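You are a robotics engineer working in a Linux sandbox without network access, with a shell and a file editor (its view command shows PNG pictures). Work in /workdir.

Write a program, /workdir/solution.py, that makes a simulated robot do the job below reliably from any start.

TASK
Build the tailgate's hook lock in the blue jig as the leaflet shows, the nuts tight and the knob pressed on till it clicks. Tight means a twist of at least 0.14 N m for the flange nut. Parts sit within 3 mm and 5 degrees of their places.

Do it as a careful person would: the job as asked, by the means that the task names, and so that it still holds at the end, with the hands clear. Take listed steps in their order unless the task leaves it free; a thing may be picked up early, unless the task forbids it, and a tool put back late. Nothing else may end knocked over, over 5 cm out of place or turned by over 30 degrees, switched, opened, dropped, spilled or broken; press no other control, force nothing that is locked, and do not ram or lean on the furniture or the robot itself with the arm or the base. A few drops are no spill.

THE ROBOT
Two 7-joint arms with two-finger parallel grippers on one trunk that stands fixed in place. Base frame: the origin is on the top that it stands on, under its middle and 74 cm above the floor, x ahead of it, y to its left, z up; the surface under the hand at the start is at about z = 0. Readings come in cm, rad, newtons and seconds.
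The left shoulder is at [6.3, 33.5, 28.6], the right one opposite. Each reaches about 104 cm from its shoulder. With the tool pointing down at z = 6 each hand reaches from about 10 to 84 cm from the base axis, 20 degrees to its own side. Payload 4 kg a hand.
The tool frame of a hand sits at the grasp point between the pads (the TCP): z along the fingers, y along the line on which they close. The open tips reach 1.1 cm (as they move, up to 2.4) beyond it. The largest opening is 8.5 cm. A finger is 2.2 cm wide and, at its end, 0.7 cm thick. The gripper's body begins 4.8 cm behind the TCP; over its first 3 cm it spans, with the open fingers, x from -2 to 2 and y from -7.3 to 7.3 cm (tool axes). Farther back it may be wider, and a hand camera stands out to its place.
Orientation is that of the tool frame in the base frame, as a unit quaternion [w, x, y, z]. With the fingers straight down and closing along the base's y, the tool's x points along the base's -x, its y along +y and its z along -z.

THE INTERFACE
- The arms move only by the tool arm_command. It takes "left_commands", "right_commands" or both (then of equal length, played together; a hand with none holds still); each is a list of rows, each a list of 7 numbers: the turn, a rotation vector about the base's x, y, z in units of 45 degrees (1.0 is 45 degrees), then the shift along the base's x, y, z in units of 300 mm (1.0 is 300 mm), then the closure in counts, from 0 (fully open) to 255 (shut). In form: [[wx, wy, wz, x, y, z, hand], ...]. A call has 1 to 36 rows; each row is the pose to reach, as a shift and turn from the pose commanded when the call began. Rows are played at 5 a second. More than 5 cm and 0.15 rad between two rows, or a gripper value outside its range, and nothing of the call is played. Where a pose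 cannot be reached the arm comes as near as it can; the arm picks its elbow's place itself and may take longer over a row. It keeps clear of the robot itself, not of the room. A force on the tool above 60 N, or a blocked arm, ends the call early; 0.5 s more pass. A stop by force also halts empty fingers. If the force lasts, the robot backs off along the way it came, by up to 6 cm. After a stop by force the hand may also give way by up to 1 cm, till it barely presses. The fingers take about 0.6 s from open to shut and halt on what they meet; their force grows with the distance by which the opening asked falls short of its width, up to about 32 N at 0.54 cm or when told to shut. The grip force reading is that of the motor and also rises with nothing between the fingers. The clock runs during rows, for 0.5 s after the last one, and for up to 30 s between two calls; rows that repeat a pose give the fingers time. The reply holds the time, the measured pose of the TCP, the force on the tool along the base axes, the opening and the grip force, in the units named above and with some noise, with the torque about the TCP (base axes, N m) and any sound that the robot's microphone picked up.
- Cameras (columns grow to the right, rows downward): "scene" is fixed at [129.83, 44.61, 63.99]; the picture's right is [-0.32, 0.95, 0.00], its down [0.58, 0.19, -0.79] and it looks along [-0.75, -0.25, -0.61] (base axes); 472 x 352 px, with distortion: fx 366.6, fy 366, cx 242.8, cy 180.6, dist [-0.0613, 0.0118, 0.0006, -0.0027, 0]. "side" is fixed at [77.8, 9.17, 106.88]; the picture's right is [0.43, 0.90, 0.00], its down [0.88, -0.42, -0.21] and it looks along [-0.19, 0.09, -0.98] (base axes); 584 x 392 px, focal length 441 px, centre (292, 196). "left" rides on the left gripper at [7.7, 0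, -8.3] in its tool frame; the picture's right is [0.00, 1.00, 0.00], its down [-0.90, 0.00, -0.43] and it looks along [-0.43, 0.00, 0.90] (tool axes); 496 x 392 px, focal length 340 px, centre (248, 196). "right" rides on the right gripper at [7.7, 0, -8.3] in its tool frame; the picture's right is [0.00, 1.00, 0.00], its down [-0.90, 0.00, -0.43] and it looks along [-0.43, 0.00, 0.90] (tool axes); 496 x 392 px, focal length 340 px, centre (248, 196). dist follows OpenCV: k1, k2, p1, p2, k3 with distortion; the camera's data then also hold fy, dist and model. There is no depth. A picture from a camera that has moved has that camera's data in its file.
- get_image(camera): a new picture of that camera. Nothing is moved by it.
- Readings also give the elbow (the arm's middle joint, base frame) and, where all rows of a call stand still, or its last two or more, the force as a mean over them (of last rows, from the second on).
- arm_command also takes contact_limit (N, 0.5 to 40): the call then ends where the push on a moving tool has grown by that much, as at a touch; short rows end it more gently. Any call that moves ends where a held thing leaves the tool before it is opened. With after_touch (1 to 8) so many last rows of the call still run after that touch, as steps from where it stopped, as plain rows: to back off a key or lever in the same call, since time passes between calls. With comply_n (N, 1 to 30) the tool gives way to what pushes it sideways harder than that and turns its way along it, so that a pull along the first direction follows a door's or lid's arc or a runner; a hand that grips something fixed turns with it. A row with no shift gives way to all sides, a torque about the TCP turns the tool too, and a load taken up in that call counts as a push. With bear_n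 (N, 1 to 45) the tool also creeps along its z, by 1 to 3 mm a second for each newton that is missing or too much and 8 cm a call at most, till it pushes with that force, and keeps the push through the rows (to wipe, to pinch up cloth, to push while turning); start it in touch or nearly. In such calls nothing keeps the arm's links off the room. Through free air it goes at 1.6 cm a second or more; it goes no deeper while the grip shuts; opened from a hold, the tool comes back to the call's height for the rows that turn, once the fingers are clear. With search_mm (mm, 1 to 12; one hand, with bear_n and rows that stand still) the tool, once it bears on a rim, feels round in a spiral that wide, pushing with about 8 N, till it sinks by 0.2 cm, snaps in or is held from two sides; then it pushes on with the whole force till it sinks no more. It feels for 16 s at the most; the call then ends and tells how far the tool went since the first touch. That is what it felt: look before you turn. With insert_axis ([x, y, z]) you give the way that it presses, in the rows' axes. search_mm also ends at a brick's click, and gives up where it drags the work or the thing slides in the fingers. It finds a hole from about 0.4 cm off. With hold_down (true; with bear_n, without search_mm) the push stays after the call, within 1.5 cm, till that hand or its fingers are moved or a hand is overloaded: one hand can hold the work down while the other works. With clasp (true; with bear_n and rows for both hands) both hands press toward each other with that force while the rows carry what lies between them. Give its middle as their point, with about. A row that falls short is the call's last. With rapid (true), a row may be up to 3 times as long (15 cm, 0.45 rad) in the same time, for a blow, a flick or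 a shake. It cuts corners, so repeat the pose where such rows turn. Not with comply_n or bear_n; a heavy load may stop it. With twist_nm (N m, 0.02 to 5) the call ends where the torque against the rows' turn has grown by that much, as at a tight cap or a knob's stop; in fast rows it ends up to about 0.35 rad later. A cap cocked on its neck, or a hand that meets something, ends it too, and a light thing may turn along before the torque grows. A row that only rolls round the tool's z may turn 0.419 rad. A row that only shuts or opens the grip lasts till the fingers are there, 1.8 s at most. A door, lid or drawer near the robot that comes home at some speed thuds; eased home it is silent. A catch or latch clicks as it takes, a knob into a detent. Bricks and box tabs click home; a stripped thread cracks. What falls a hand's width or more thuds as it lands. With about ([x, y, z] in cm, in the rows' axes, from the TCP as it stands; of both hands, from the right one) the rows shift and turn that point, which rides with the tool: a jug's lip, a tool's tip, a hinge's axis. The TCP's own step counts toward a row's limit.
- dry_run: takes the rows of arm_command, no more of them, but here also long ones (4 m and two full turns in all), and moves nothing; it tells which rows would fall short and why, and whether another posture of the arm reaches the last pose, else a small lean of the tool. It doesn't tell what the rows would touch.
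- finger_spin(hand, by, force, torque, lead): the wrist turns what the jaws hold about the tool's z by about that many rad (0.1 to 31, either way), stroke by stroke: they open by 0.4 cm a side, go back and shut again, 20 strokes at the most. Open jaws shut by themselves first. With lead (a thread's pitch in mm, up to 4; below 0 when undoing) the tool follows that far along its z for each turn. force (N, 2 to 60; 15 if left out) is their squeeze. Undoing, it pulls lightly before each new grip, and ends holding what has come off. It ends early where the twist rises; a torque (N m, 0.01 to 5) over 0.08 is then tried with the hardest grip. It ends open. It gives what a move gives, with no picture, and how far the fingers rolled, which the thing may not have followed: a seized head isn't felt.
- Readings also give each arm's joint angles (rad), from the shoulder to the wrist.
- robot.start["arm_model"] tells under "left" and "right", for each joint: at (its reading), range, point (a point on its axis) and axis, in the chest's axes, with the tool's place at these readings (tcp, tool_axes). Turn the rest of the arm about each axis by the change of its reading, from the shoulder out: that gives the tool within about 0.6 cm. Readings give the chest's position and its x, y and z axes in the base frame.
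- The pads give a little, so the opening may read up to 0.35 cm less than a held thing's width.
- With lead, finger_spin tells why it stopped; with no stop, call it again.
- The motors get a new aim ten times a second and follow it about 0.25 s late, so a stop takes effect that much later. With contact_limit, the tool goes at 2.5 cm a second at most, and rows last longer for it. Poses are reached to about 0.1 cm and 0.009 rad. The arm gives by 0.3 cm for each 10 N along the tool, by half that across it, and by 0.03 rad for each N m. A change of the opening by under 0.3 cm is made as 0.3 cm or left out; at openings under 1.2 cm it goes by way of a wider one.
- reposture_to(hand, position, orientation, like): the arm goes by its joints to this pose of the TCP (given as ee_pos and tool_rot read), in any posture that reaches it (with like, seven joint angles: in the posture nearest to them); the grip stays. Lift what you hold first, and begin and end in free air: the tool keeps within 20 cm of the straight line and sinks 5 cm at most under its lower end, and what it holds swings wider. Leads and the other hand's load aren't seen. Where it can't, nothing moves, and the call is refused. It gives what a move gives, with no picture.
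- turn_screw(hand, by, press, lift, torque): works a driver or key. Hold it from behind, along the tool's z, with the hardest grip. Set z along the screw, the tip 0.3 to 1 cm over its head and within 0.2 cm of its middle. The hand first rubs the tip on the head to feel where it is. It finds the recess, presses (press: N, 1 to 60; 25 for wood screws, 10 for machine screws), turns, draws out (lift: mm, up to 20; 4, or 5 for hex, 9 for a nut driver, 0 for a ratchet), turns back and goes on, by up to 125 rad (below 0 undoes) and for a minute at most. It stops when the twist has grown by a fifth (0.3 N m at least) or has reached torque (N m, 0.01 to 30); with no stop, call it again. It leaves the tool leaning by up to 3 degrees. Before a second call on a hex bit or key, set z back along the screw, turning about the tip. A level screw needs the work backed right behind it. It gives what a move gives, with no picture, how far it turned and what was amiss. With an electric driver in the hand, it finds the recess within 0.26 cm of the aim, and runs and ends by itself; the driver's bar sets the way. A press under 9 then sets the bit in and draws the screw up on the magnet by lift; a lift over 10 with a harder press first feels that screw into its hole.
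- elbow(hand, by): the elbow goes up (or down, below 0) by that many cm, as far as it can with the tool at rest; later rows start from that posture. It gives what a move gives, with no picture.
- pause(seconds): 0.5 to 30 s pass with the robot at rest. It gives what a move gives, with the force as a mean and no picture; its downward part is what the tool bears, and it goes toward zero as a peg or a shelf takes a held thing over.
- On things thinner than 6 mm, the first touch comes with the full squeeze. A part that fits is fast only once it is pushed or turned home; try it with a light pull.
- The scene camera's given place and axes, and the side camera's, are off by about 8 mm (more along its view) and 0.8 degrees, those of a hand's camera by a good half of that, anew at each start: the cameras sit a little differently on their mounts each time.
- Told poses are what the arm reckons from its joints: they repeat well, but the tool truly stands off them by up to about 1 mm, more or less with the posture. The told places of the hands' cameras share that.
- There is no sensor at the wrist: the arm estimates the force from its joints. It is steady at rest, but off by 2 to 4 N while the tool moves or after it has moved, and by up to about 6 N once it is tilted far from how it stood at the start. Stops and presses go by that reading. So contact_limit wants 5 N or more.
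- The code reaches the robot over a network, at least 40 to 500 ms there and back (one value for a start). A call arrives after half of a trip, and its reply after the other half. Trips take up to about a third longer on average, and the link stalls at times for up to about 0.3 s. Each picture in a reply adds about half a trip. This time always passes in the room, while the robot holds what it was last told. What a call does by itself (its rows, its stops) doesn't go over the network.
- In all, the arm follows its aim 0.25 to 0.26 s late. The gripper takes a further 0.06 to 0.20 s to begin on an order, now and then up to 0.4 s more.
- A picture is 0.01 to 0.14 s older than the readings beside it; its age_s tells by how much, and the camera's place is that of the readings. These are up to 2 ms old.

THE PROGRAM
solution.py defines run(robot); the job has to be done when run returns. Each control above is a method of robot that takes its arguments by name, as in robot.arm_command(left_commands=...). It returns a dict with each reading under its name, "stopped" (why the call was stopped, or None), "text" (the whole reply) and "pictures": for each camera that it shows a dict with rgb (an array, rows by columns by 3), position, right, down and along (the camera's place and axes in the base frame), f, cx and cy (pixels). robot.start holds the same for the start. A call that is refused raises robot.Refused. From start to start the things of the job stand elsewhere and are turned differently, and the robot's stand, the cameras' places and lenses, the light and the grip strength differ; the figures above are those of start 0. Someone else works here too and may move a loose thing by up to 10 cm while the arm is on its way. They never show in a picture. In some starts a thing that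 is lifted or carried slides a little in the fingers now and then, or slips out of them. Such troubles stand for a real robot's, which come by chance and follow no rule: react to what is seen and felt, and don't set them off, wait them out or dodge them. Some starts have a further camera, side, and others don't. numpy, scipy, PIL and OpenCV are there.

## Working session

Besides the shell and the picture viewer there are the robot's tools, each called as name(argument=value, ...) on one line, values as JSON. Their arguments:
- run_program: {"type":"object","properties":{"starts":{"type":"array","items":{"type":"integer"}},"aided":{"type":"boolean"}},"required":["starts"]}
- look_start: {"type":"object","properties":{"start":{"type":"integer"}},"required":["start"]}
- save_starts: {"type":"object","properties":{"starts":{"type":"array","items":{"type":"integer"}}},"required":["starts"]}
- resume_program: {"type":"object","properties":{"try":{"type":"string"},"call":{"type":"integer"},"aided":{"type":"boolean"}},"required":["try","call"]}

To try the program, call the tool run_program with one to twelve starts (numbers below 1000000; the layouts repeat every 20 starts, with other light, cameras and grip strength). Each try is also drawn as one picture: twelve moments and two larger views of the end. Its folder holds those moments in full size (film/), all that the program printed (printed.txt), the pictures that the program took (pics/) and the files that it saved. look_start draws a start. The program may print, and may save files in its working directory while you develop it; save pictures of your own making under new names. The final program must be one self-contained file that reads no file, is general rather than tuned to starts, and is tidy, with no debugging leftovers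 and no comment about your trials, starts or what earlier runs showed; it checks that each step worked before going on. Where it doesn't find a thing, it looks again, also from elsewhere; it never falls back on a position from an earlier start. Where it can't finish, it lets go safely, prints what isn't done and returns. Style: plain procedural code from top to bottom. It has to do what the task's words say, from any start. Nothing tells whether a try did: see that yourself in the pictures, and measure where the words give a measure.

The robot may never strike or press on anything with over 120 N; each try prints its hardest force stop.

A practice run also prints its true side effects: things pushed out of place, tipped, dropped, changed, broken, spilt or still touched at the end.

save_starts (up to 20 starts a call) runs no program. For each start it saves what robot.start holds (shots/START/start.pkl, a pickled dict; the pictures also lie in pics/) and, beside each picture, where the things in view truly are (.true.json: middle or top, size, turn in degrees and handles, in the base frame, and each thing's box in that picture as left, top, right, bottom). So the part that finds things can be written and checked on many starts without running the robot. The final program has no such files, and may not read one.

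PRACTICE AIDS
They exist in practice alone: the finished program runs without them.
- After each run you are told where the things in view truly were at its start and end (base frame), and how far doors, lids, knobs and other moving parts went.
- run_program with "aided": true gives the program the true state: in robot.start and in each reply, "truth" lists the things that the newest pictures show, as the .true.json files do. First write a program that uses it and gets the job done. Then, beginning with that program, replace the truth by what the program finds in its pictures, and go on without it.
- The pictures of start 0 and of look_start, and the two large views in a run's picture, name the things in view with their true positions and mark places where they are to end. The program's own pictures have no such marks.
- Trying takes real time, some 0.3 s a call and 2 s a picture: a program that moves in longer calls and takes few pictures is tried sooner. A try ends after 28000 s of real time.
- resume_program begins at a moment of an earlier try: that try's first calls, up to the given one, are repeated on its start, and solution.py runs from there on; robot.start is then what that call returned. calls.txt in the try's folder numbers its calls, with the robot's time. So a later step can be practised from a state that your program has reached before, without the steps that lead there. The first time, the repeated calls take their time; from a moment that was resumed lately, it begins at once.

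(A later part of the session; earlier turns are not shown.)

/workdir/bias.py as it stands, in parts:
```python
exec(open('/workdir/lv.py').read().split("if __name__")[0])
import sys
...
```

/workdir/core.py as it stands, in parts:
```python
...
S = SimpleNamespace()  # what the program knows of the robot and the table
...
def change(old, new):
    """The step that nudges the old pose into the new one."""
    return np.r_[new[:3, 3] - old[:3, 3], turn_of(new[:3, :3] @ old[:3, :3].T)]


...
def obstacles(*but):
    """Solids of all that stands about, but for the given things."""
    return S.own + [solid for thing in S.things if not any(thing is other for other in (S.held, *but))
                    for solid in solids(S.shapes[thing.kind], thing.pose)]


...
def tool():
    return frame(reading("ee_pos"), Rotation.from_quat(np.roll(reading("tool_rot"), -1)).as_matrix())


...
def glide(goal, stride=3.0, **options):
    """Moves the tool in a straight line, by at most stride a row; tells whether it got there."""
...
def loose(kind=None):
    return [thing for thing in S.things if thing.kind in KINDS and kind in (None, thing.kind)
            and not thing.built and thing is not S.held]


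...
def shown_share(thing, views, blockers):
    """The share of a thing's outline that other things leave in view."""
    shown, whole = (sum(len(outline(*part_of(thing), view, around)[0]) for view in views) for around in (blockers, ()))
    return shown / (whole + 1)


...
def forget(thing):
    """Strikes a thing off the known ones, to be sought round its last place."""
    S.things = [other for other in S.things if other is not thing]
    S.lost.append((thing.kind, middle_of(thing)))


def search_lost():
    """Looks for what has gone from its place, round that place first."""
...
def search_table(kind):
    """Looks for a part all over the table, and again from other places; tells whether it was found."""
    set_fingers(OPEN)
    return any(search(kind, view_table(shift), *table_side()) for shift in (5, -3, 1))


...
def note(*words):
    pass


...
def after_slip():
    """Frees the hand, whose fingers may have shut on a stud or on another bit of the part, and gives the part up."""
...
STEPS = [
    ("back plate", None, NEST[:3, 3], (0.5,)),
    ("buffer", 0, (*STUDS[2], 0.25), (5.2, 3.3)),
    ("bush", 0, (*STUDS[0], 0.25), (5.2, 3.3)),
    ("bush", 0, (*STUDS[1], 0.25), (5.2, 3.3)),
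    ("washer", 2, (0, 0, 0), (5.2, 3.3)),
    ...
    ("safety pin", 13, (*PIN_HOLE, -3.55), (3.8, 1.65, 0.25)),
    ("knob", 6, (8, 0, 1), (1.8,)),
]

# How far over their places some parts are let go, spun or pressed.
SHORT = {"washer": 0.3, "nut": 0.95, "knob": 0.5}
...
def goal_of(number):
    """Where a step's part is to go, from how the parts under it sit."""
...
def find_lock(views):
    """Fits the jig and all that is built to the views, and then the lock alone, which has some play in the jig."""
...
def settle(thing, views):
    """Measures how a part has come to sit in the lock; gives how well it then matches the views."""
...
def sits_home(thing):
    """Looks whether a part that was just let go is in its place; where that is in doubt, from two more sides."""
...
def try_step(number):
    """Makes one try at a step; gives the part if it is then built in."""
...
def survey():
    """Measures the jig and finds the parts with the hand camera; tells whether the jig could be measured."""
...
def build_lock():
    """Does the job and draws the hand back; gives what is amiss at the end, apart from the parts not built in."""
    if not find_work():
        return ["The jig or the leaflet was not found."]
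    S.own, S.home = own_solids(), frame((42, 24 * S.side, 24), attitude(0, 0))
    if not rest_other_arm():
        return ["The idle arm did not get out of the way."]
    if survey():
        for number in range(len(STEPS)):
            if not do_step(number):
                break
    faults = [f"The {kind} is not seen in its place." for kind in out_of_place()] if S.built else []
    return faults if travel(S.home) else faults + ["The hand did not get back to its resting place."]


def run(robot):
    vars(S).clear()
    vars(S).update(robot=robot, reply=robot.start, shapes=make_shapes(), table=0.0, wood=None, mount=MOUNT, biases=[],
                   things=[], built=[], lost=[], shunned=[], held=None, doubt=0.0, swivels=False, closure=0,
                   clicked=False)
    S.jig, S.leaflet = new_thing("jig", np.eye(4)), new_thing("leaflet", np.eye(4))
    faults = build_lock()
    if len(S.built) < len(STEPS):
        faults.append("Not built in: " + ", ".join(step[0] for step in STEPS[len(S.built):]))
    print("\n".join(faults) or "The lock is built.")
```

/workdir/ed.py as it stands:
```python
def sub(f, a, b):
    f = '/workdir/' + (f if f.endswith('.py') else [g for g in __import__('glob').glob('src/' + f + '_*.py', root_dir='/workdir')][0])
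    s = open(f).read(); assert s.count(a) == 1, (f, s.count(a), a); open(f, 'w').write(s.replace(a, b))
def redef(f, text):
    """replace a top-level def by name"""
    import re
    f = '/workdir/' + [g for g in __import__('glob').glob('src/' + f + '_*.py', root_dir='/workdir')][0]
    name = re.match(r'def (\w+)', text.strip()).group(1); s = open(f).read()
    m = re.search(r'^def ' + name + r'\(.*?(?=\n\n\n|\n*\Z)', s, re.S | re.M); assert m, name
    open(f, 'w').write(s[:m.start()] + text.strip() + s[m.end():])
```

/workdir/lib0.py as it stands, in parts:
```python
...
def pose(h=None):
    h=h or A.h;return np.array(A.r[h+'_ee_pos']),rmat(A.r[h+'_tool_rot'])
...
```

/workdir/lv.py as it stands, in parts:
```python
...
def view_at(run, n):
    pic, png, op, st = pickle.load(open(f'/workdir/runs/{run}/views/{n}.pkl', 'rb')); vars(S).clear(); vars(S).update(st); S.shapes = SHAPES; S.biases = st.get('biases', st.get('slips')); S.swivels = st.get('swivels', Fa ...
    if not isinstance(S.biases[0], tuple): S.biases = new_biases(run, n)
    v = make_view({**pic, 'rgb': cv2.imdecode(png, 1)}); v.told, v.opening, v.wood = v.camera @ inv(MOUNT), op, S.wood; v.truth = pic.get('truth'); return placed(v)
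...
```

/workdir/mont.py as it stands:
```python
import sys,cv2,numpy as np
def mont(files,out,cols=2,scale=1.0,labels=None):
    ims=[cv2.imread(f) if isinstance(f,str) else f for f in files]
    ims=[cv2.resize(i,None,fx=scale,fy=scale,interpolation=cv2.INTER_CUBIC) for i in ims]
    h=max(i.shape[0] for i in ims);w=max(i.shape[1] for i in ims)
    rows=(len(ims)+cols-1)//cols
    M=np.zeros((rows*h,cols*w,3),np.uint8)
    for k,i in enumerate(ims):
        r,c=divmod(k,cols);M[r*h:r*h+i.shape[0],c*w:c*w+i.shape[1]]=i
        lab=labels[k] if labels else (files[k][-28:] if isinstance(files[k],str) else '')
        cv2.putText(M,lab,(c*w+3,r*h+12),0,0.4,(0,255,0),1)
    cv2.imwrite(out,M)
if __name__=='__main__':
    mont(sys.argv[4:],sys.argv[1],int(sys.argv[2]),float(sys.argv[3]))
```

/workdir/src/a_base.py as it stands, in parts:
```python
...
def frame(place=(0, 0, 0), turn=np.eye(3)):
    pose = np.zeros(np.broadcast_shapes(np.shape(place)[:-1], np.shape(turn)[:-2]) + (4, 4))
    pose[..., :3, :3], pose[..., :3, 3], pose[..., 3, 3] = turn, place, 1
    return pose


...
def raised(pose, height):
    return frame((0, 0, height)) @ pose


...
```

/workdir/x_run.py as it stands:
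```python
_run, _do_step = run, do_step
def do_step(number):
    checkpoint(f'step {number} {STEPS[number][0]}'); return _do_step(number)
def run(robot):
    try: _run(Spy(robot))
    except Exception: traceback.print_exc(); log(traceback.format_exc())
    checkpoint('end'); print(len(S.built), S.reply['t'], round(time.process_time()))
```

```bash
cd /workdir; awk '/CHECKPOINT.*step 10/,/CHECKPOINT.*step 11/' runs/030_start64/log.txt | grep '#' | cut -c1-200 | tail -32; cat sv.py; cat build.py
```

```text
   # closer link pin 0.627 [51.283 19.306  3.776] [(np.float64(0.51), array([52.376, 20.123,  4.086]), array([-0.818, -0.575, -0.   ]))]
   # closer link pin 0.596 [52.549 12.67   4.525] [(np.float64(0.53), array([51.684, 15.389,  3.704]), array([-0.,  0.,  1.])), (np.float64(0.51), array([52.376, 20.123,  4.086]), array([-0.818, -0.57
   # closer link pin 0.531 [57.392 12.565  4.367] [(np.float64(0.58), array([51.529, 19.063,  2.684]), array([ 0., -0.,  1.])), (np.float64(0.53), array([51.684, 15.389,  3.704]), array([-0.,  0.,  1.
   # closer link pin 0.451 [29.206 13.464  1.696] [(np.float64(0.72), array([36.258, 18.194,  1.009]), array([-0.231,  0.951,  0.205])), (np.float64(0.58), array([51.529, 19.063,  2.684]), array([ 0.,
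   # review knob 0.956 [28.623 20.44   0.067] False
   # review safety pin 1.055 [36.502 18.415  0.391] False
   # review link pin 0.275 [35.939 18.852  1.306] True
   # closer link pin 0.654 [51.826 15.391  3.77 ] [(np.float64(0.49), array([58.479, 15.046,  4.175]), array([0.251, 0.187, 0.95 ]))]
   # closer link pin 0.648 [48.816 17.866  2.995] [(np.float64(0.45), array([54.05 , 12.541,  5.478]), array([ 0.999, -0.053, -0.   ])), (np.float64(0.49), array([58.479, 15.046,  4.175]), array([0.25
   # closer link pin 0.619 [51.691 19.443  4.102] [(np.float64(0.47), array([52.308, 19.517,  3.938]), array([-0.939, -0.344, -0.   ])), (np.float64(0.45), array([54.05 , 12.541,  5.478]), array([ 0.9
   # closer link pin 0.562 [35.251 20.545  1.58 ] [(np.float64(0.61), array([51.258, 19.352,  2.083]), array([ 0.213, -0.13 ,  0.968])), (np.float64(0.47), array([52.308, 19.517,  3.938]), array([-0.9
   # review link pin 0.383 [50.882 19.582  1.848] True
   # closer link pin 0.822 [51.375 19.248  3.589] [(np.float64(0.72), array([52.484, 19.846,  3.286]), array([-0.849, -0.447,  0.281]))]
   # closer link pin 0.456 [51.714 17.047  6.08 ] [(np.float64(0.75), array([52.522, 19.87 ,  3.269]), array([-0.86 , -0.446,  0.248])), (np.float64(0.72), array([52.484, 19.846,  3.286]), array([-0.8
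   # review washer stand 0.39 [52.992 31.766 -0.241] False
   # review link pin 0.913 [52.748 19.995  3.35 ] True
   # plan link pin 5.757 True [49.206 18.968  5.582] 47.144
   # grip link pin 0.859 [ 0.182 -0.055 -0.001 -0.    -0.     0.   ] 1.6
   # grip link pin 0.797 [-0.001  0.001  0.003 -0.     0.     0.   ] 1.6
   # grip link pin 0.937 [ 0.001  0.023  0.023 -0.     0.     0.   ] 1.56
   # lock [ 0.048 -0.201 -0.015  0.    -0.    -0.001]
   # lock [ 0.024 -0.124 -0.    -0.     0.     0.005]
   # grip link pin 0.897 [ 0.001  0.    -0.001 -0.    -0.     0.   ] 1.56
   # lock [-0.007  0.028  0.062 -0.     0.     0.   ]
   # lock [-0.001 -0.011  0.    -0.     0.    -0.001]
   # stuck 0.851
   # grip link pin 0.89 [-0.     0.027  0.036 -0.     0.     0.   ] 1.56
   # seat [-0.138  0.203 -0.429 -0.003 -0.006 -0.013] [-1.1 -0.2  0.3]
   # lock [ 0.003  0.002 -0.033  0.    -0.     0.   ]
   # lock [ 0.013  0.006  0.    -0.    -0.    -0.003]
   # settle link pin 0.33 [ 0.008  0.048 -0.    -0.     0.    -0.   ]
   # settle link pin 0.644 [-0.023  0.142 -0.    -0.    -0.    -0.   ]
exec(open('/workdir/core.py').read())
import pickle, glob, json, time
from mont import mont
np.set_printoptions(precision=3, suppress=True, linewidth=200)
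SHAPES = make_shapes()
def unslim(d):
    v = SimpleNamespace(**d); v.image = d['rgb'].astype(np.float32) / 2; v.rgb = np.clip(v.image, 0, 255).astype(np.uint8); return v
def load(n):
    f = sorted(glob.glob(f'/workdir/runs/00[789]_start{n}/survey.pkl') + glob.glob(f'/workdir/runs/*_start{n}/survey.pkl'))[-1]
    st, vs = pickle.load(open(f, 'rb')); vars(S).clear(); vars(S).update(st); S.shapes = SHAPES; S.biases = st.get('biases', st.get('slips'))
    return [placed(unslim(d)) for d in vs]
def draw(v, ms, s=2, crop=None, gain=1.5, bl=()):
    im = cv2.resize(cv2.convertScaleAbs(np.clip(v.image, 0, 255).astype(np.uint8)[..., ::-1], alpha=gain), None, fx=s, fy=s, interpolation=cv2.INTER_CUBIC)
    for m, T in ms:
        P, _ = outline(S.shapes[m] if isinstance(m, str) else m, T, v, bl)
        for u in (project(v, P) + .5) * s - .5: cv2.circle(im, (int(u[0] * 8), int(u[1] * 8)), 4, (255, 0, 255), -1, cv2.LINE_AA, 3)
    if crop is not None:
        u = project(v, np.array(crop[0], float)); w = crop[1]; x, y = int(np.clip(u[0] - w, 0, 496 - 2 * w)), int(np.clip(u[1] - w, 0, 392 - 2 * w)); im = im[y * s:(y + 2 * w) * s, x * s:(x + 2 * w) * s]
    return im
NAMES = {'back plate': 'back plate', 'lock hook': 'hook', 'lock lever': 'lever', 'link bar': 'link bar', 'pivot bush': 'bush', 'thrust washer': 'washer', 'spacer collar': 'collar', 'link pin': 'link pin', 'rubber buffer': 'buffer', 'cover plate': 'cover plate', 'safety pin': 'safety pin', 'flange nut': 'nut'}
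def truths(n):
    out = {}
    for f in glob.glob(f'/workdir/shots/{n % 20}/pics/*.true.json'):
        for t in json.load(open(f))['things']:
            if t['name'] in NAMES: out[tuple(t['centre'])] = (NAMES[t['name']], t)
    return list(out.values())
import sys,glob,re,ast
src=''.join(open(f).read() for f in sorted(glob.glob('/workdir/src/[a-y]_*.py')))
open('/workdir/core.py','w').write(src)
for f in sys.argv[1:]: src+='\n\n'+open(f).read()
if len(sys.argv) == 1:
    src = src.replace('def note(*words):\n    pass\n\n\n', '')
    src = re.sub(r'^ *note\(.*\n', '', src, flags=re.M); assert 'note(' not in src
    tree = ast.parse(src); names = [n.id for n in ast.walk(tree) if isinstance(n, ast.Name) and isinstance(n.ctx, ast.Load)]
    for n in tree.body:
        for d in ([n.name] if isinstance(n, (ast.FunctionDef, ast.ClassDef)) else [x.id for t in n.targets for x in ast.walk(t) if isinstance(x, ast.Name)] if isinstance(n, ast.Assign) else []):
            if d not in names and d != 'run': print('unused', d)
        if isinstance(n, ast.FunctionDef):
            loads = {x.id for x in ast.walk(n) if isinstance(x, ast.Name) and isinstance(x.ctx, ast.Load)}
            for x in ast.walk(n):
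                v = x.id if isinstance(x, ast.Name) and isinstance(x.ctx, ast.Store) else x.arg if isinstance(x, ast.arg) else None
                if v and v not in loads and v != '_': print('unused local', n.name, v)
    import builtins
    defined = {x.id for x in ast.walk(tree) if isinstance(x, ast.Name) and isinstance(x.ctx, ast.Store)} | {x.arg for x in ast.walk(tree) if isinstance(x, ast.arg)} | {x.name for x in ast.walk(tree) if isinstance(x, (ast.FunctionDef, ast.ClassDef))} | {a.asname or a.name for x in ast.walk(tree) if isinstance(x, (ast.Import, ast.ImportFrom)) for a in x.names} | set(dir(builtins))
    print('undefined', set(names) - defined, 'long', [k + 1 for k, l in enumerate(src.split('\n')) if len(l) > 120], 'lines', src.count('\n'))
open('/workdir/solution.py','w').write(src)
```

```bash
cd /workdir; cat > bar1.py <<'EOF'
import sys
sys.argv = sys.argv[:1]
exec(open('/workdir/lv.py').read())
import re
for d in sorted(glob.glob('/workdir/runs/02[79]*') + glob.glob('/workdir/runs/030*')):
    run = d.split('/')[-1]; L = open(d + '/log.txt').read().split('\n'); last = None; out = []
    for l in L:
        w = l.split()
        if len(w) > 1 and w[1] == 'image': last = int(w[0])
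        if l.startswith('   # settle link pin'):
            v = view_at(run, last); find_lock([v]); bar = S.built[8]; before = bar.pose
            m = settle(bar, [v]); out.append(f'{last}: {m:.2f} sh{shown_share(bar, [v], obstacles(bar)):.2f} d{change(goal_of(8), bar.pose)[:2].round(2)} y{abs(bar.pose[:2,0] @ goal_of(8)[:2,1]):.3f}')
    print(run, ' | '.join(out))
EOF
python bar1.py
```

```text
027_start41 297: 0.95 sh0.81 d[-0.05 -0.04] y0.006 | 318: 0.97 sh0.68 d[-0.01 -0.05] y0.014
027_start42 310: 0.98 sh0.77 d[-0.    0.03] y0.003 | 331: 0.97 sh0.79 d[0.1  0.07] y0.005
027_start43 416: 0.96 sh0.79 d[0.05 0.03] y0.000 | 437: 0.96 sh0.68 d[0.   0.01] y0.003
027_start45 340: 0.95 sh0.83 d[0.04 0.  ] y0.000 | 361: 0.87 sh0.79 d[0.03 0.01] y0.012
027_start46 293: 0.97 sh0.75 d[ 0.04 -0.02] y0.001 | 314: 0.94 sh0.61 d[-0.05  0.01] y0.005
027_start49 386: 0.95 sh0.82 d[ 0.01 -0.  ] y0.007 | 408: 0.83 sh0.73 d[ 0.08 -0.13] y0.016
027_start50 324: 0.98 sh0.75 d[0.07 0.01] y0.002 | 345: 0.93 sh0.63 d[0.02 0.02] y0.004
027_start51 325: 0.94 sh0.79 d[0.01 0.03] y0.000 | 346: 0.93 sh0.76 d[0.04 0.03] y0.003
027_start53 307: 0.94 sh0.85 d[0.06 0.  ] y0.005 | 329: 0.93 sh0.72 d[ 0.03 -0.04] y0.018
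027_start55 305: 0.94 sh0.72 d[-0.07  0.02] y0.001 | 326: 0.95 sh0.62 d[0.01 0.02] y0.006
027_start56 477: 0.94 sh0.78 d[ 0.09 -0.01] y0.002 | 498: 0.83 sh0.71 d[ 0.04 -0.01] y0.004
027_start57 285: 0.98 sh0.73 d[-0.01 -0.03] y0.008 | 306: 0.98 sh0.65 d[-0.04 -0.  ] y0.004
029_start38 307: 0.95 sh0.78 d[0.06 0.02] y0.001 | 329: 0.96 sh0.64 d[-0.05  0.08] y0.005
029_start39 301: 0.97 sh0.76 d[ 0.09 -0.  ] y0.002 | 322: 0.99 sh0.63 d[0.03 0.03] y0.005
029_start60 323: 0.98 sh0.72 d[-0.06  0.05] y0.001 | 344: 0.97 sh0.63 d[-0.    0.05] y0.004
029_start63 341: 0.94 sh0.86 d[0.04 0.01] y0.008 | 362: 0.84 sh0.79 d[0.08 0.02] y0.002 | 366: 0.76 sh0.76 d[0.01 0.02] y0.000
029_start64 
029_start69 336: 0.97 sh0.71 d[-0.03  0.04] y0.002 | 357: 0.96 sh0.63 d[0.04 0.05] y0.004
029_start76 310: 0.91 sh0.79 d[0.01 0.02] y0.000 | 331: 0.89 sh0.69 d[0.02 0.01] y0.009
029_start96 307: 0.97 sh0.86 d[-0.02 -0.03] y0.002 | 328: 0.99 sh0.72 d[-0.01 -0.  ] y0.009
030_start58 287: 0.89 sh0.61 d[ 0.01 -0.02] y0.006 | 308: 0.94 sh0.64 d[ 0.01 -0.01] y0.008
030_start59 314: 0.97 sh0.73 d[ 0.05 -0.01] y0.004 | 335: 0.94 sh0.81 d[-0.08  0.07] y0.004
030_start61 340: 0.96 sh0.81 d[-0.03  0.02] y0.009 | 361: 0.93 sh0.68 d[-0.    0.03] y0.001
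030_start62 324: 0.95 sh0.65 d[-0.04  0.06] y0.006 | 345: 0.97 sh0.74 d[0.02 0.05] y0.009
030_start64 393: 0.94 sh0.79 d[-0.08 -0.02] y0.004 | 544: 0.44 sh0.71 d[-0.07 -0.04] y0.000 | 548: 0.28 sh0.70 d[-0.05 -0.03] y0.008
030_start65 312: 0.93 sh0.78 d[0.02 0.04] y0.012 | 333: 0.95 sh0.63 d[0.05 0.02] y0.004
030_start66 315: 0.95 sh0.77 d[-0.03  0.07] y0.010 | 336: 0.91 sh0.79 d[-0.02  0.09] y0.021
030_start67 301: 0.94 sh0.81 d[-0.01 -0.01] y0.000 | 322: 0.84 sh0.80 d[-0.02  0.05] y0.008
```

```bash
cd /workdir; cat ed.py; cat x_exp.py; grep -n "lost_holds" src/*; cat src/g_grasp.py
```

```text
def sub(f, a, b):
    f = '/workdir/' + (f if f.endswith('.py') else [g for g in __import__('glob').glob('src/' + f + '_*.py', root_dir='/workdir')][0])
    s = open(f).read(); assert s.count(a) == 1, (f, s.count(a), a); open(f, 'w').write(s.replace(a, b))
def redef(f, text):
    """replace a top-level def by name"""
    import re
    f = '/workdir/' + [g for g in __import__('glob').glob('src/' + f + '_*.py', root_dir='/workdir')][0]
    name = re.match(r'def (\w+)', text.strip()).group(1); s = open(f).read()
    m = re.search(r'^def ' + name + r'\(.*?(?=\n\n\n|\n*\Z)', s, re.S | re.M); assert m, name
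    open(f, 'w').write(s[:m.start()] + text.strip() + s[m.end():])
_lower = lower
def lower(goal, tight=(), spiral=2):
    if tight and S.held.kind in ('hook', 'lever') and S.held.tries == 1:
        a = np.random.default_rng().uniform(0, 7); note('offset', a); goal = frame(0.15 * about(2, a)[0]) @ goal
    return _lower(goal, tight, spiral)
_do2 = do_step
def do_step(number): return number < 8 and _do2(number)
src/g_grasp.py:125:    for lost in S.lost_holds:
src/h_handle.py:247:    S.lost_holds.append(inv(S.grip))
src/i_build.py:203:    kind, S.lost_holds = STEPS[number][0], []


# ---------------------------------------------------------------- Choosing a grasp

ROUND, FLATS = np.arange(24) * np.pi / 12, np.array([0, np.pi])

# Where a part can be gripped: x and y of the spot, the foot and the top of the wall there, the wall's half length,
# the width, and the ways in which the hand may face. A part is built in by its first site, the back plate by any;
# the others serve to fetch it from an awkward place.
SITES = {
    "back plate": [(*STUDS[k], 1.6, 5.1, 0, 0.98, ROUND) for k in (2, 1, 0)],
    "cover plate": [(1.1, -4.66, 0.3, 2.35, 1.3, 0.24, FLATS), (0, -4.66, 0.3, 2.35, 0, 5, FLATS + np.pi / 2)],
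    "hook": [(-4.15, 1.46, 0, 1, 1.1, 1.96, FLATS - 0.16), (0.26, -1.02, 0, 1, 0, 6.12, FLATS + 0.245),
             (-8.42, 0.1, 0, 1, 0.4, 2.15, FLATS + np.pi / 2)],
    "lever": [(3.2, 0, 0, 1, 1.2, 2, FLATS), (8, 0, 1, 2.4, 0, 1, ROUND),
              (-0.26, -1.02, 0, 1, 0, 6.12, FLATS - 0.245)],
    "link bar": [(0, 0, 0, 0.8, 1.2, 2.02, FLATS), (3.4, 0, 0, 0.8, 0, 2.02, FLATS), (-3.4, 0, 0, 0.8, 0, 2.02, FLATS)],
    "buffer": [(0, 0, 0.6, 3.3, 0, 2.18, ROUND)],
    "bush": [(0, 0, 0.6, 3.3, 0, 1.58, ROUND)],
    "washer": [(0, 0, 0, 0.4, 0, 2.96, ROUND)],
    "collar": [(0, 0, 0, 1.8, 0, 2.5, ROUND)],
    "link pin": [(0, 0, 1.7, 2.6, 0, 1.58, ROUND), (0, 0, 0.3, 1.5, 0, 0.78, ROUND)],
    "nut": [(0, 0, 0.25, 1.4, 0.4, 1.7, ROUND[::4]), (0, 0, 0.25, 1.4, 0, 1.95, ROUND)],
    "safety pin": [(0, 0, 4.8, 5.6, 0, 2.2, ROUND), (0, 0, 3.8, 4.6, 0, 1.4, ROUND), (0, 0, 2, 3.6, 0, 0.76, ROUND)],
    "knob": [(0, 0, 1.9, 2.8, 0, 3, ROUND), (0, 0, 0, 0.9, 0, 1.74, ROUND)],
}

# The heavy parts: their weight in N and their centre of gravity.
HEAVY = {"back plate": (5.3, (0.6, 0.9)), "cover plate": (2.6, (1.2, -0.6)),
         "hook": (2.4, (-3, 0.1)), "lever": (2.2, (2.2, -0.6))}


def weight_of(thing):
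    return HEAVY.get(thing.kind, (0.5,))[0]


def ajar(width):
    """The opening with which the fingers pass a part."""
    return max(width + 0.8, 1.3)


def grasps_at(site, upright):
    """Tool poses in the part's frame, by facing and by stance, and for each stance how poorly it holds."""
    x, y, low, high, half, width, facings = site
    most_lean, under, above = (64, 0.45, 0.5) if upright else (176, 1.2, 1.2)
    rises = np.arange(max(low - under, high - 3.2), high + above, 0.15)
    lean, rise, aside = (values.ravel() for values in np.meshgrid(
        np.radians(np.arange(-most_lean, most_lean + 1, 8)), rises, np.arange(-4, 5) * 0.2))
    turn, tip = attitude(0 * lean, lean), tip_at(width)
    stances = frame(np.c_[aside, 0 * aside, rise] - tip * turn[..., 2], turn)
    along, height = (values.ravel() for values in np.meshgrid(np.linspace(-half, half, 7), np.linspace(low, high, 25)))
    wall = apply(inv(stances), np.c_[along, 0 * along, height])
    touching = (abs(wall[..., 0]) < 0.95) & (wall[..., 2] < tip - 0.05) & (wall[..., 2] > tip - 3.4)
    count = np.maximum(touching.sum(1), 1)
    share = np.minimum(1, touching.mean(1) / 0.85 * max(1, half / 0.9))
    off_middle = (abs((touching * wall[..., 0]).sum(1)) + abs((touching * along).sum(1))) / count
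    shallow = np.maximum(0, 0.6 - (touching * (tip - wall[..., 2])).max(1))
    costs = 3 * (1 - share) + 0.8 * off_middle + 0.1 * abs(aside) + 3 * shallow
    good = (share > 0.3) & ((costs <= np.repeat(costs.reshape(-1, 9).min(1), 9)) | (not upright))
    return frame((x, y, 0), about(2, facings))[:, None] @ stances[good], costs[good]


def reach_cost(poses, width, lifts=(0, 5)):
    """The cost of working at tool poses, from the tool's slant, the table, and the joints' limits at some lifts."""
    margin = np.min([joints_for(raised(poses, lift))[1] for lift in lifts], 0) if lifts else 1
    tips = (poses[..., 2, 3] + tip_at(width) * poses[..., 2, 2] - 1.1 * abs(poses[..., 2, 0])
            - (width / 2 + 0.7) * abs(poses[..., 2, 1]))
    slant, camera_low = abs(1 + poses[..., 2, 2]) ** 0.5, np.minimum(poses[..., 2, 0], 0)
    return np.where(tips > S.table + 0.12, strain(margin) + 1.5 * slant + 2 * camera_low ** 2, np.inf)


def crowding(poses, width, around, itself=(), graze=0.0):
    """The cost of bringing the fingers down to tool poses among the solids around, astride the part itself."""
    costs, balls = np.zeros(len(poses)), hand_balls(ajar(width))
    for lift, wanted in ((0, 0.25), (0.7, 0.7), (2, 1), (4.5, 1)):
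        left = np.isfinite(costs)
        if left.any():
            lifted = raised(poses[left], lift)
            gap = np.minimum(clearance(lifted, balls, around, 1.0) + graze, lowest(lifted, balls) - S.table)
            clear = (gap > 0.1) & (clearance(lifted, balls, itself, 0.5) > 0.12)
            costs[left] += np.where(clear, 2.5 * np.maximum(0, wanted + graze - gap), np.inf)
    return costs


def plan_grasp(thing, site, goal, final, graze=0.0, skew=0.0):
    """The best way to hold a thing at a site, both where it lies and at a goal; None if there is none.

    Of a goal that is not final, only the height and the tilt count. The fingers may graze the thing's neighbours,
    and may meet it askew and turn it as they shut. The plan's spin turns a round part at its goal. A weak hold,
    out of which the part's weight would turn it, serves only to slide it over the table.
    """
    around, itself, width = obstacles(thing), solids(S.shapes[thing.kind], thing.pose), site[5]
    holds, poor = grasps_at(site, thing.pose[2, 2] > 0.9 and goal[2, 2] > 0.9)
    turned, gape = flat(*site[:2], 0, skew) @ flat(-site[0], -site[1], 0), width + 4 * abs(skew)
    picks, places = thing.pose @ turned @ holds, goal @ holds
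    later = reach_cost(places, width, (0, 5, 9)) if final else 0.3 * reach_cost(places, width, ())
    if final and thing.kind == "nut":
        later[places[..., 2, 2] > -0.999] = np.inf  # it is spun about the tool's axis
    any_way_round = KINDS[thing.kind][2] != 1
    hoped, known = np.broadcast_to(later.min(0), later.shape) if any_way_round else later, {}

    def placing(facing, stance):
        facings = tuple(range(len(holds))) if any_way_round else (facing,)
        if (facings, stance) not in known:
            total = later[facings, stance] + crowding(places[facings, stance], width, around if final else ())
            known[facings, stance] = total.min(), facings[np.argmin(total)]
        return known[facings, stance]

    def crowds(group):
        facing, stance = np.unravel_index(group, later.shape)
        costs = crowding(picks[facing, stance], gape, around, itself, graze)
        for k in np.flatnonzero(np.isfinite(costs)):
            costs[k] += placing(facing[k], stance[k])[0] - hoped[facing[k], stance[k]]
        return costs

    costs = poor + reach_cost(picks, width) + hoped + 1.5 * np.maximum(0, shoulder_load(picks, weight_of(thing)) - 32.3)
    weight, centre = HEAVY.get(thing.kind, (0, (0, 0)))
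    arm = weight * np.array([*np.subtract(centre, site[:2]), 0])
    moment = abs(np.cross(arm, holds[..., :3, 1])[..., 2])
    swivels, spare = site[6] is ROUND and thing.kind in HEAVY, site is not SITES[thing.kind][0]
    weak = swivels & (moment > (3.5 if thing.kind == "back plate" else 5.5))  # a stud turns between the pads
    costs += 0.2 * moment + 0.1 * norm(arm) + 30 * weak + (0 if final else 5 + 2 * spare)
    for failed in thing.failed:
        costs += 4 * np.maximum(0, 1 - norm(picks[..., :3, :3] - failed[:3, :3], axis=(-2, -1)))
    for lost in S.lost_holds:
        costs += np.maximum(0, 1.5 - 0.75 * norm(holds - lost, axis=(-2, -1)))
    best, cost = cheapest(costs.ravel(), crowds, 80)
    if best is None:
        return None
    facing, stance = np.unravel_index(best, later.shape)
    spin = holds[placing(facing, stance)[1], stance] @ inv(holds[facing, stance])
    return SimpleNamespace(hold=holds[facing, stance], grasp=turned @ holds[facing, stance], width=width, gape=gape,
                           cost=cost, spin=spin, final=final, swivels=swivels, weak=weak[facing, stance])


def best_of(plans):
    return min((plan for plan in plans if plan is not None), key=lambda plan: plan.cost, default=None)


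def table_rests(kind):
    """The poses in which a part may be set down on the table, the better one first."""
    return [frame((0, 0, S.table + height), about(1, tilt)) for height, tilt in KINDS[kind][3]
            if tilt < np.pi and (tilt or not height)]


def direct_grasp(thing, goal):
    """The best grasp that builds the thing in; None if there is none."""
    sites = SITES[thing.kind][:3 if thing.kind == "back plate" else 1]
    return best_of(plan_grasp(thing, site, goal, True) for site in sites)


def fetching_grasp(thing, rest, graze=0.0, skews=(0,)):
    """The best grasp that only brings the thing to a rest on the table; None if there is none."""
    sites = SITES[thing.kind]
    return best_of(plan_grasp(thing, site, rest, False, graze, skew) for site in sites for skew in skews
                   if not skew or (site[6] is not ROUND and site[5] < 3))


def choose_grasp(thing, goal):
    """A grasp that builds the thing in; failing a fair one, one that only fetches it or sets it up."""
    direct = direct_grasp(thing, goal)
    if direct is not None and direct.cost < 6:
        return direct
    for graze, skews in ((0, [0]), (0.35, [0]), (0.2, [-0.25, 0.25]), (0.2, [-0.5, 0.5])):
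        for rest in table_rests(thing.kind):
            plan = best_of([fetching_grasp(thing, rest, graze, skews), direct])
            if plan is not None:
                return plan
    return None


def rest_for_grip():
    """The pose in which the held part is best set down: a proper rest, or else one tipped as little as can be."""
    corners, turns = S.shapes[S.held.kind].corners, KINDS[S.held.kind][2] or 24
    spins = frame(turn=about(2, np.arange(turns) * 2 * np.pi / turns))
    for tilt in np.arange(9) * 0.15:
        for rest in table_rests(S.held.kind):
            tools = np.vstack([rest @ spins @ inv(S.grip) @ frame(turn=about(1, way)) for way in (tilt, -tilt)])
            tools[:, 2, 3] += S.table - apply(tools @ S.grip, corners)[..., 2].min(1)
            over_it = raised(tools, 0.3)
            costs = reach_cost(over_it, S.width, ()) + crowding(over_it, S.width, ()) + 5 * abs(tools[:, 2, 1])
            if np.isfinite(costs.min()):
                return tools[np.argmin(costs)] @ S.grip
    pose = raised(tool() @ S.grip, S.table + 0.5 - lowest(tool()[None], moving_balls())[0])
    return frame((0, 0, pose[2, 3]), pose[:3, :3])


def spare_place(rest, goal):
    """A free place on the table for the held thing, best one from which it can be built in; None if there is none."""
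    thing, around, first_rest = S.held, obstacles(), table_rests(S.held.kind)[0]
    spots = pose_grid(np.arange(20, 90, 3.0), np.arange(-9, 36, 3.0) * S.side, np.arange(12) * np.pi / 6)
    poses = spots @ raised(rest, -S.table)
    tools, radius = poses @ inv(S.grip), norm((spots[:, :3, 3] - shoulder())[:, :2], axis=1)
    points = S.shapes[thing.kind].points
    outermost = abs(apply(poses, points[::3])[..., 1]).max(1)
    joints, margin = joints_for(tools)
    costs = (strain(np.minimum(margin, joints_for(raised(tools, 5))[1]))
             + 0.01 * norm(tools[:, :3, 3] - tool()[:3, 3], axis=1)
             + 0.3 * joint_distance(joints, reading("joint angles")) + 0.1 * np.maximum(0, abs(radius - 48) - 8)
             + 0.4 * np.maximum(0, -S.side * spots[:, 1, 3]) + 0.2 * np.maximum(0, outermost - 28))
    for spot in S.shunned:
        costs[norm(poses[:, :2, 3] - spot[:2], axis=1) < 6] += 5

    def crowds(group):
        gap = clearance(poses[group], np.c_[points, 0 * points[:, 0]], around, 3.5)
        return np.where(gap > 1, 3.5 - gap, np.inf) + crowding(raised(tools[group], 0.15), S.width, around)

    options = []
    for _ in range(12):
        best, cost = cheapest(costs, crowds)
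        if best is None or sum(option < 50 for option, _ in options) == 4:
            break
        there = SimpleNamespace(kind=thing.kind, pose=poses[best], failed=[])
        plan = direct_grasp(there, goal)
        if plan is None and rest[2, 2] < 0.9 < first_rest[2, 2]:
            plan = fetching_grasp(there, first_rest)
        options.append((cost + (plan.cost if plan else 50), best))
        away, alike = norm(poses[:, :3, 3] - poses[best, :3, 3], axis=1), spots[:, :2, 0] @ spots[best, :2, 0]
        costs += 0.5 * (away < 7) * (alike > 0) + (plan is None) * (away < 15) * (alike > 0.8)
        costs[best] = np.inf
    return poses[min(options)[1]] if options else None
```

```bash
cd /workdir; cp -r src src_030; cat > e.py <<'EOF'
exec(open('/workdir/ed.py').read())
redef('i', '''
def do_step(number):
    """Makes one try at a step, and looks for parts that go astray; tells whether there was a part to try with."""
    kind = STEPS[number][0]
    search_lost()
    if not loose(kind) and not search_table(kind):
        return False
    try:
        thing = try_step(number)
    except Slipped:
        note("SLIPPED", S.held.kind, (tool() @ S.grip)[:3, 3])
        after_slip()
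        thing = None
    if thing is not None:
        thing.built, S.lost_holds = True, []
        S.built.append(thing)
    if kind == "link pin" and not sits_home(S.built[LINK_BAR]):  # it lies loose, and a pin can drag it off its seat
        while len(S.built) > LINK_BAR:
            forget(S.built.pop())
    return True
''')
sub('i', '''# How far over their places''', '''LINK_BAR = 8  # its step

# How far over their places''')
sub('i', '''(1.8,)),
]

LINK_BAR''', '''(1.8,)),
]
LINK_BAR''')
sub('r', '''    if survey():
        for number in range(len(STEPS)):
            if not do_step(number):
                break
''', '''    if survey():
        tried = []
        while len(S.built) < len(STEPS) and tried.count(len(S.built)) < 12:
            tried.append(len(S.built))
            if not do_step(tried[-1]):
                break
''')
sub('r', '''                   clicked=False)''', '''                   lost_holds=[], clicked=False)''')
EOF
python e.py; python build.py; cat > x_exp.py <<'EOF'
_lower = lower
def lower(goal, tight=(), spiral=2):
    _lower(goal, tight, spiral)
    if len(S.built) == 10 and tight and not hasattr(S, 'dragged'):
        S.dragged = True; a = np.random.default_rng().uniform(0.4, 1.5) * np.random.default_rng().choice([-1, 1]); note('drag', a)
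        glide(raised(tool(), 1.1), 0.2); glide(frame((0, a, 0)) @ tool(), 0.1, contact_limit=10)
_do2 = do_step
def do_step(number): return number < 12 and _do2(number)
EOF
sed -n 1,60p src/a_base.py
```

```text
undefined set() long [] lines 1971
"""Builds the tailgate's hook lock in the blue jig, step by step as the leaflet shows.

The arm on the jig's side does the work, guided by its hand camera. Lengths are in cm, angles in
rad, and a pose is a 4 x 4 matrix.
"""
from types import SimpleNamespace

import cv2
import numpy as np
from scipy import fft, ndimage
from scipy.spatial import ConvexHull
from scipy.spatial.transform import Rotation

S = SimpleNamespace()  # what the program knows of the robot and the table
UP = np.array([0.0, 0.0, 1.0])
inv = np.linalg.inv
norm = np.linalg.norm


class Slipped(Exception):
    """The held part has left its seat in the fingers."""


# ---------------------------------------------------------------- Geometry

def rot(vector):
    return Rotation.from_rotvec(vector).as_matrix()


def turn_of(matrix):
    return Rotation.from_matrix(matrix).as_rotvec()


def about(axis, angle):
    """Rotation about x, y or z (0, 1 or 2); an array of angles gives an array of rotations."""
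    cross, angle = np.cross(np.eye(3), np.eye(3)[axis]), np.asarray(angle, float)[..., None, None]
    return np.eye(3) + np.sin(angle) * cross + (1 - np.cos(angle)) * (cross @ cross)


def frame(place=(0, 0, 0), turn=np.eye(3)):
    pose = np.zeros(np.broadcast_shapes(np.shape(place)[:-1], np.shape(turn)[:-2]) + (4, 4))
    pose[..., :3, :3], pose[..., :3, 3], pose[..., 3, 3] = turn, place, 1
    return pose


def flat(x, y, z, yaw=0.0):
    return frame((x, y, z), about(2, yaw))


def raised(pose, height):
    return frame((0, 0, height)) @ pose


def apply(pose, points):
    points = np.asarray(points, float)
    if pose.ndim == 2:
        return points @ pose[:3, :3].T + pose[:3, 3]
    return points @ pose[:, :3, :3].transpose(0, 2, 1) + pose[:, None, :3, 3]
```

```bash
cd /workdir; python build.py dev.py x_run.py
```

```text
(no output)
```

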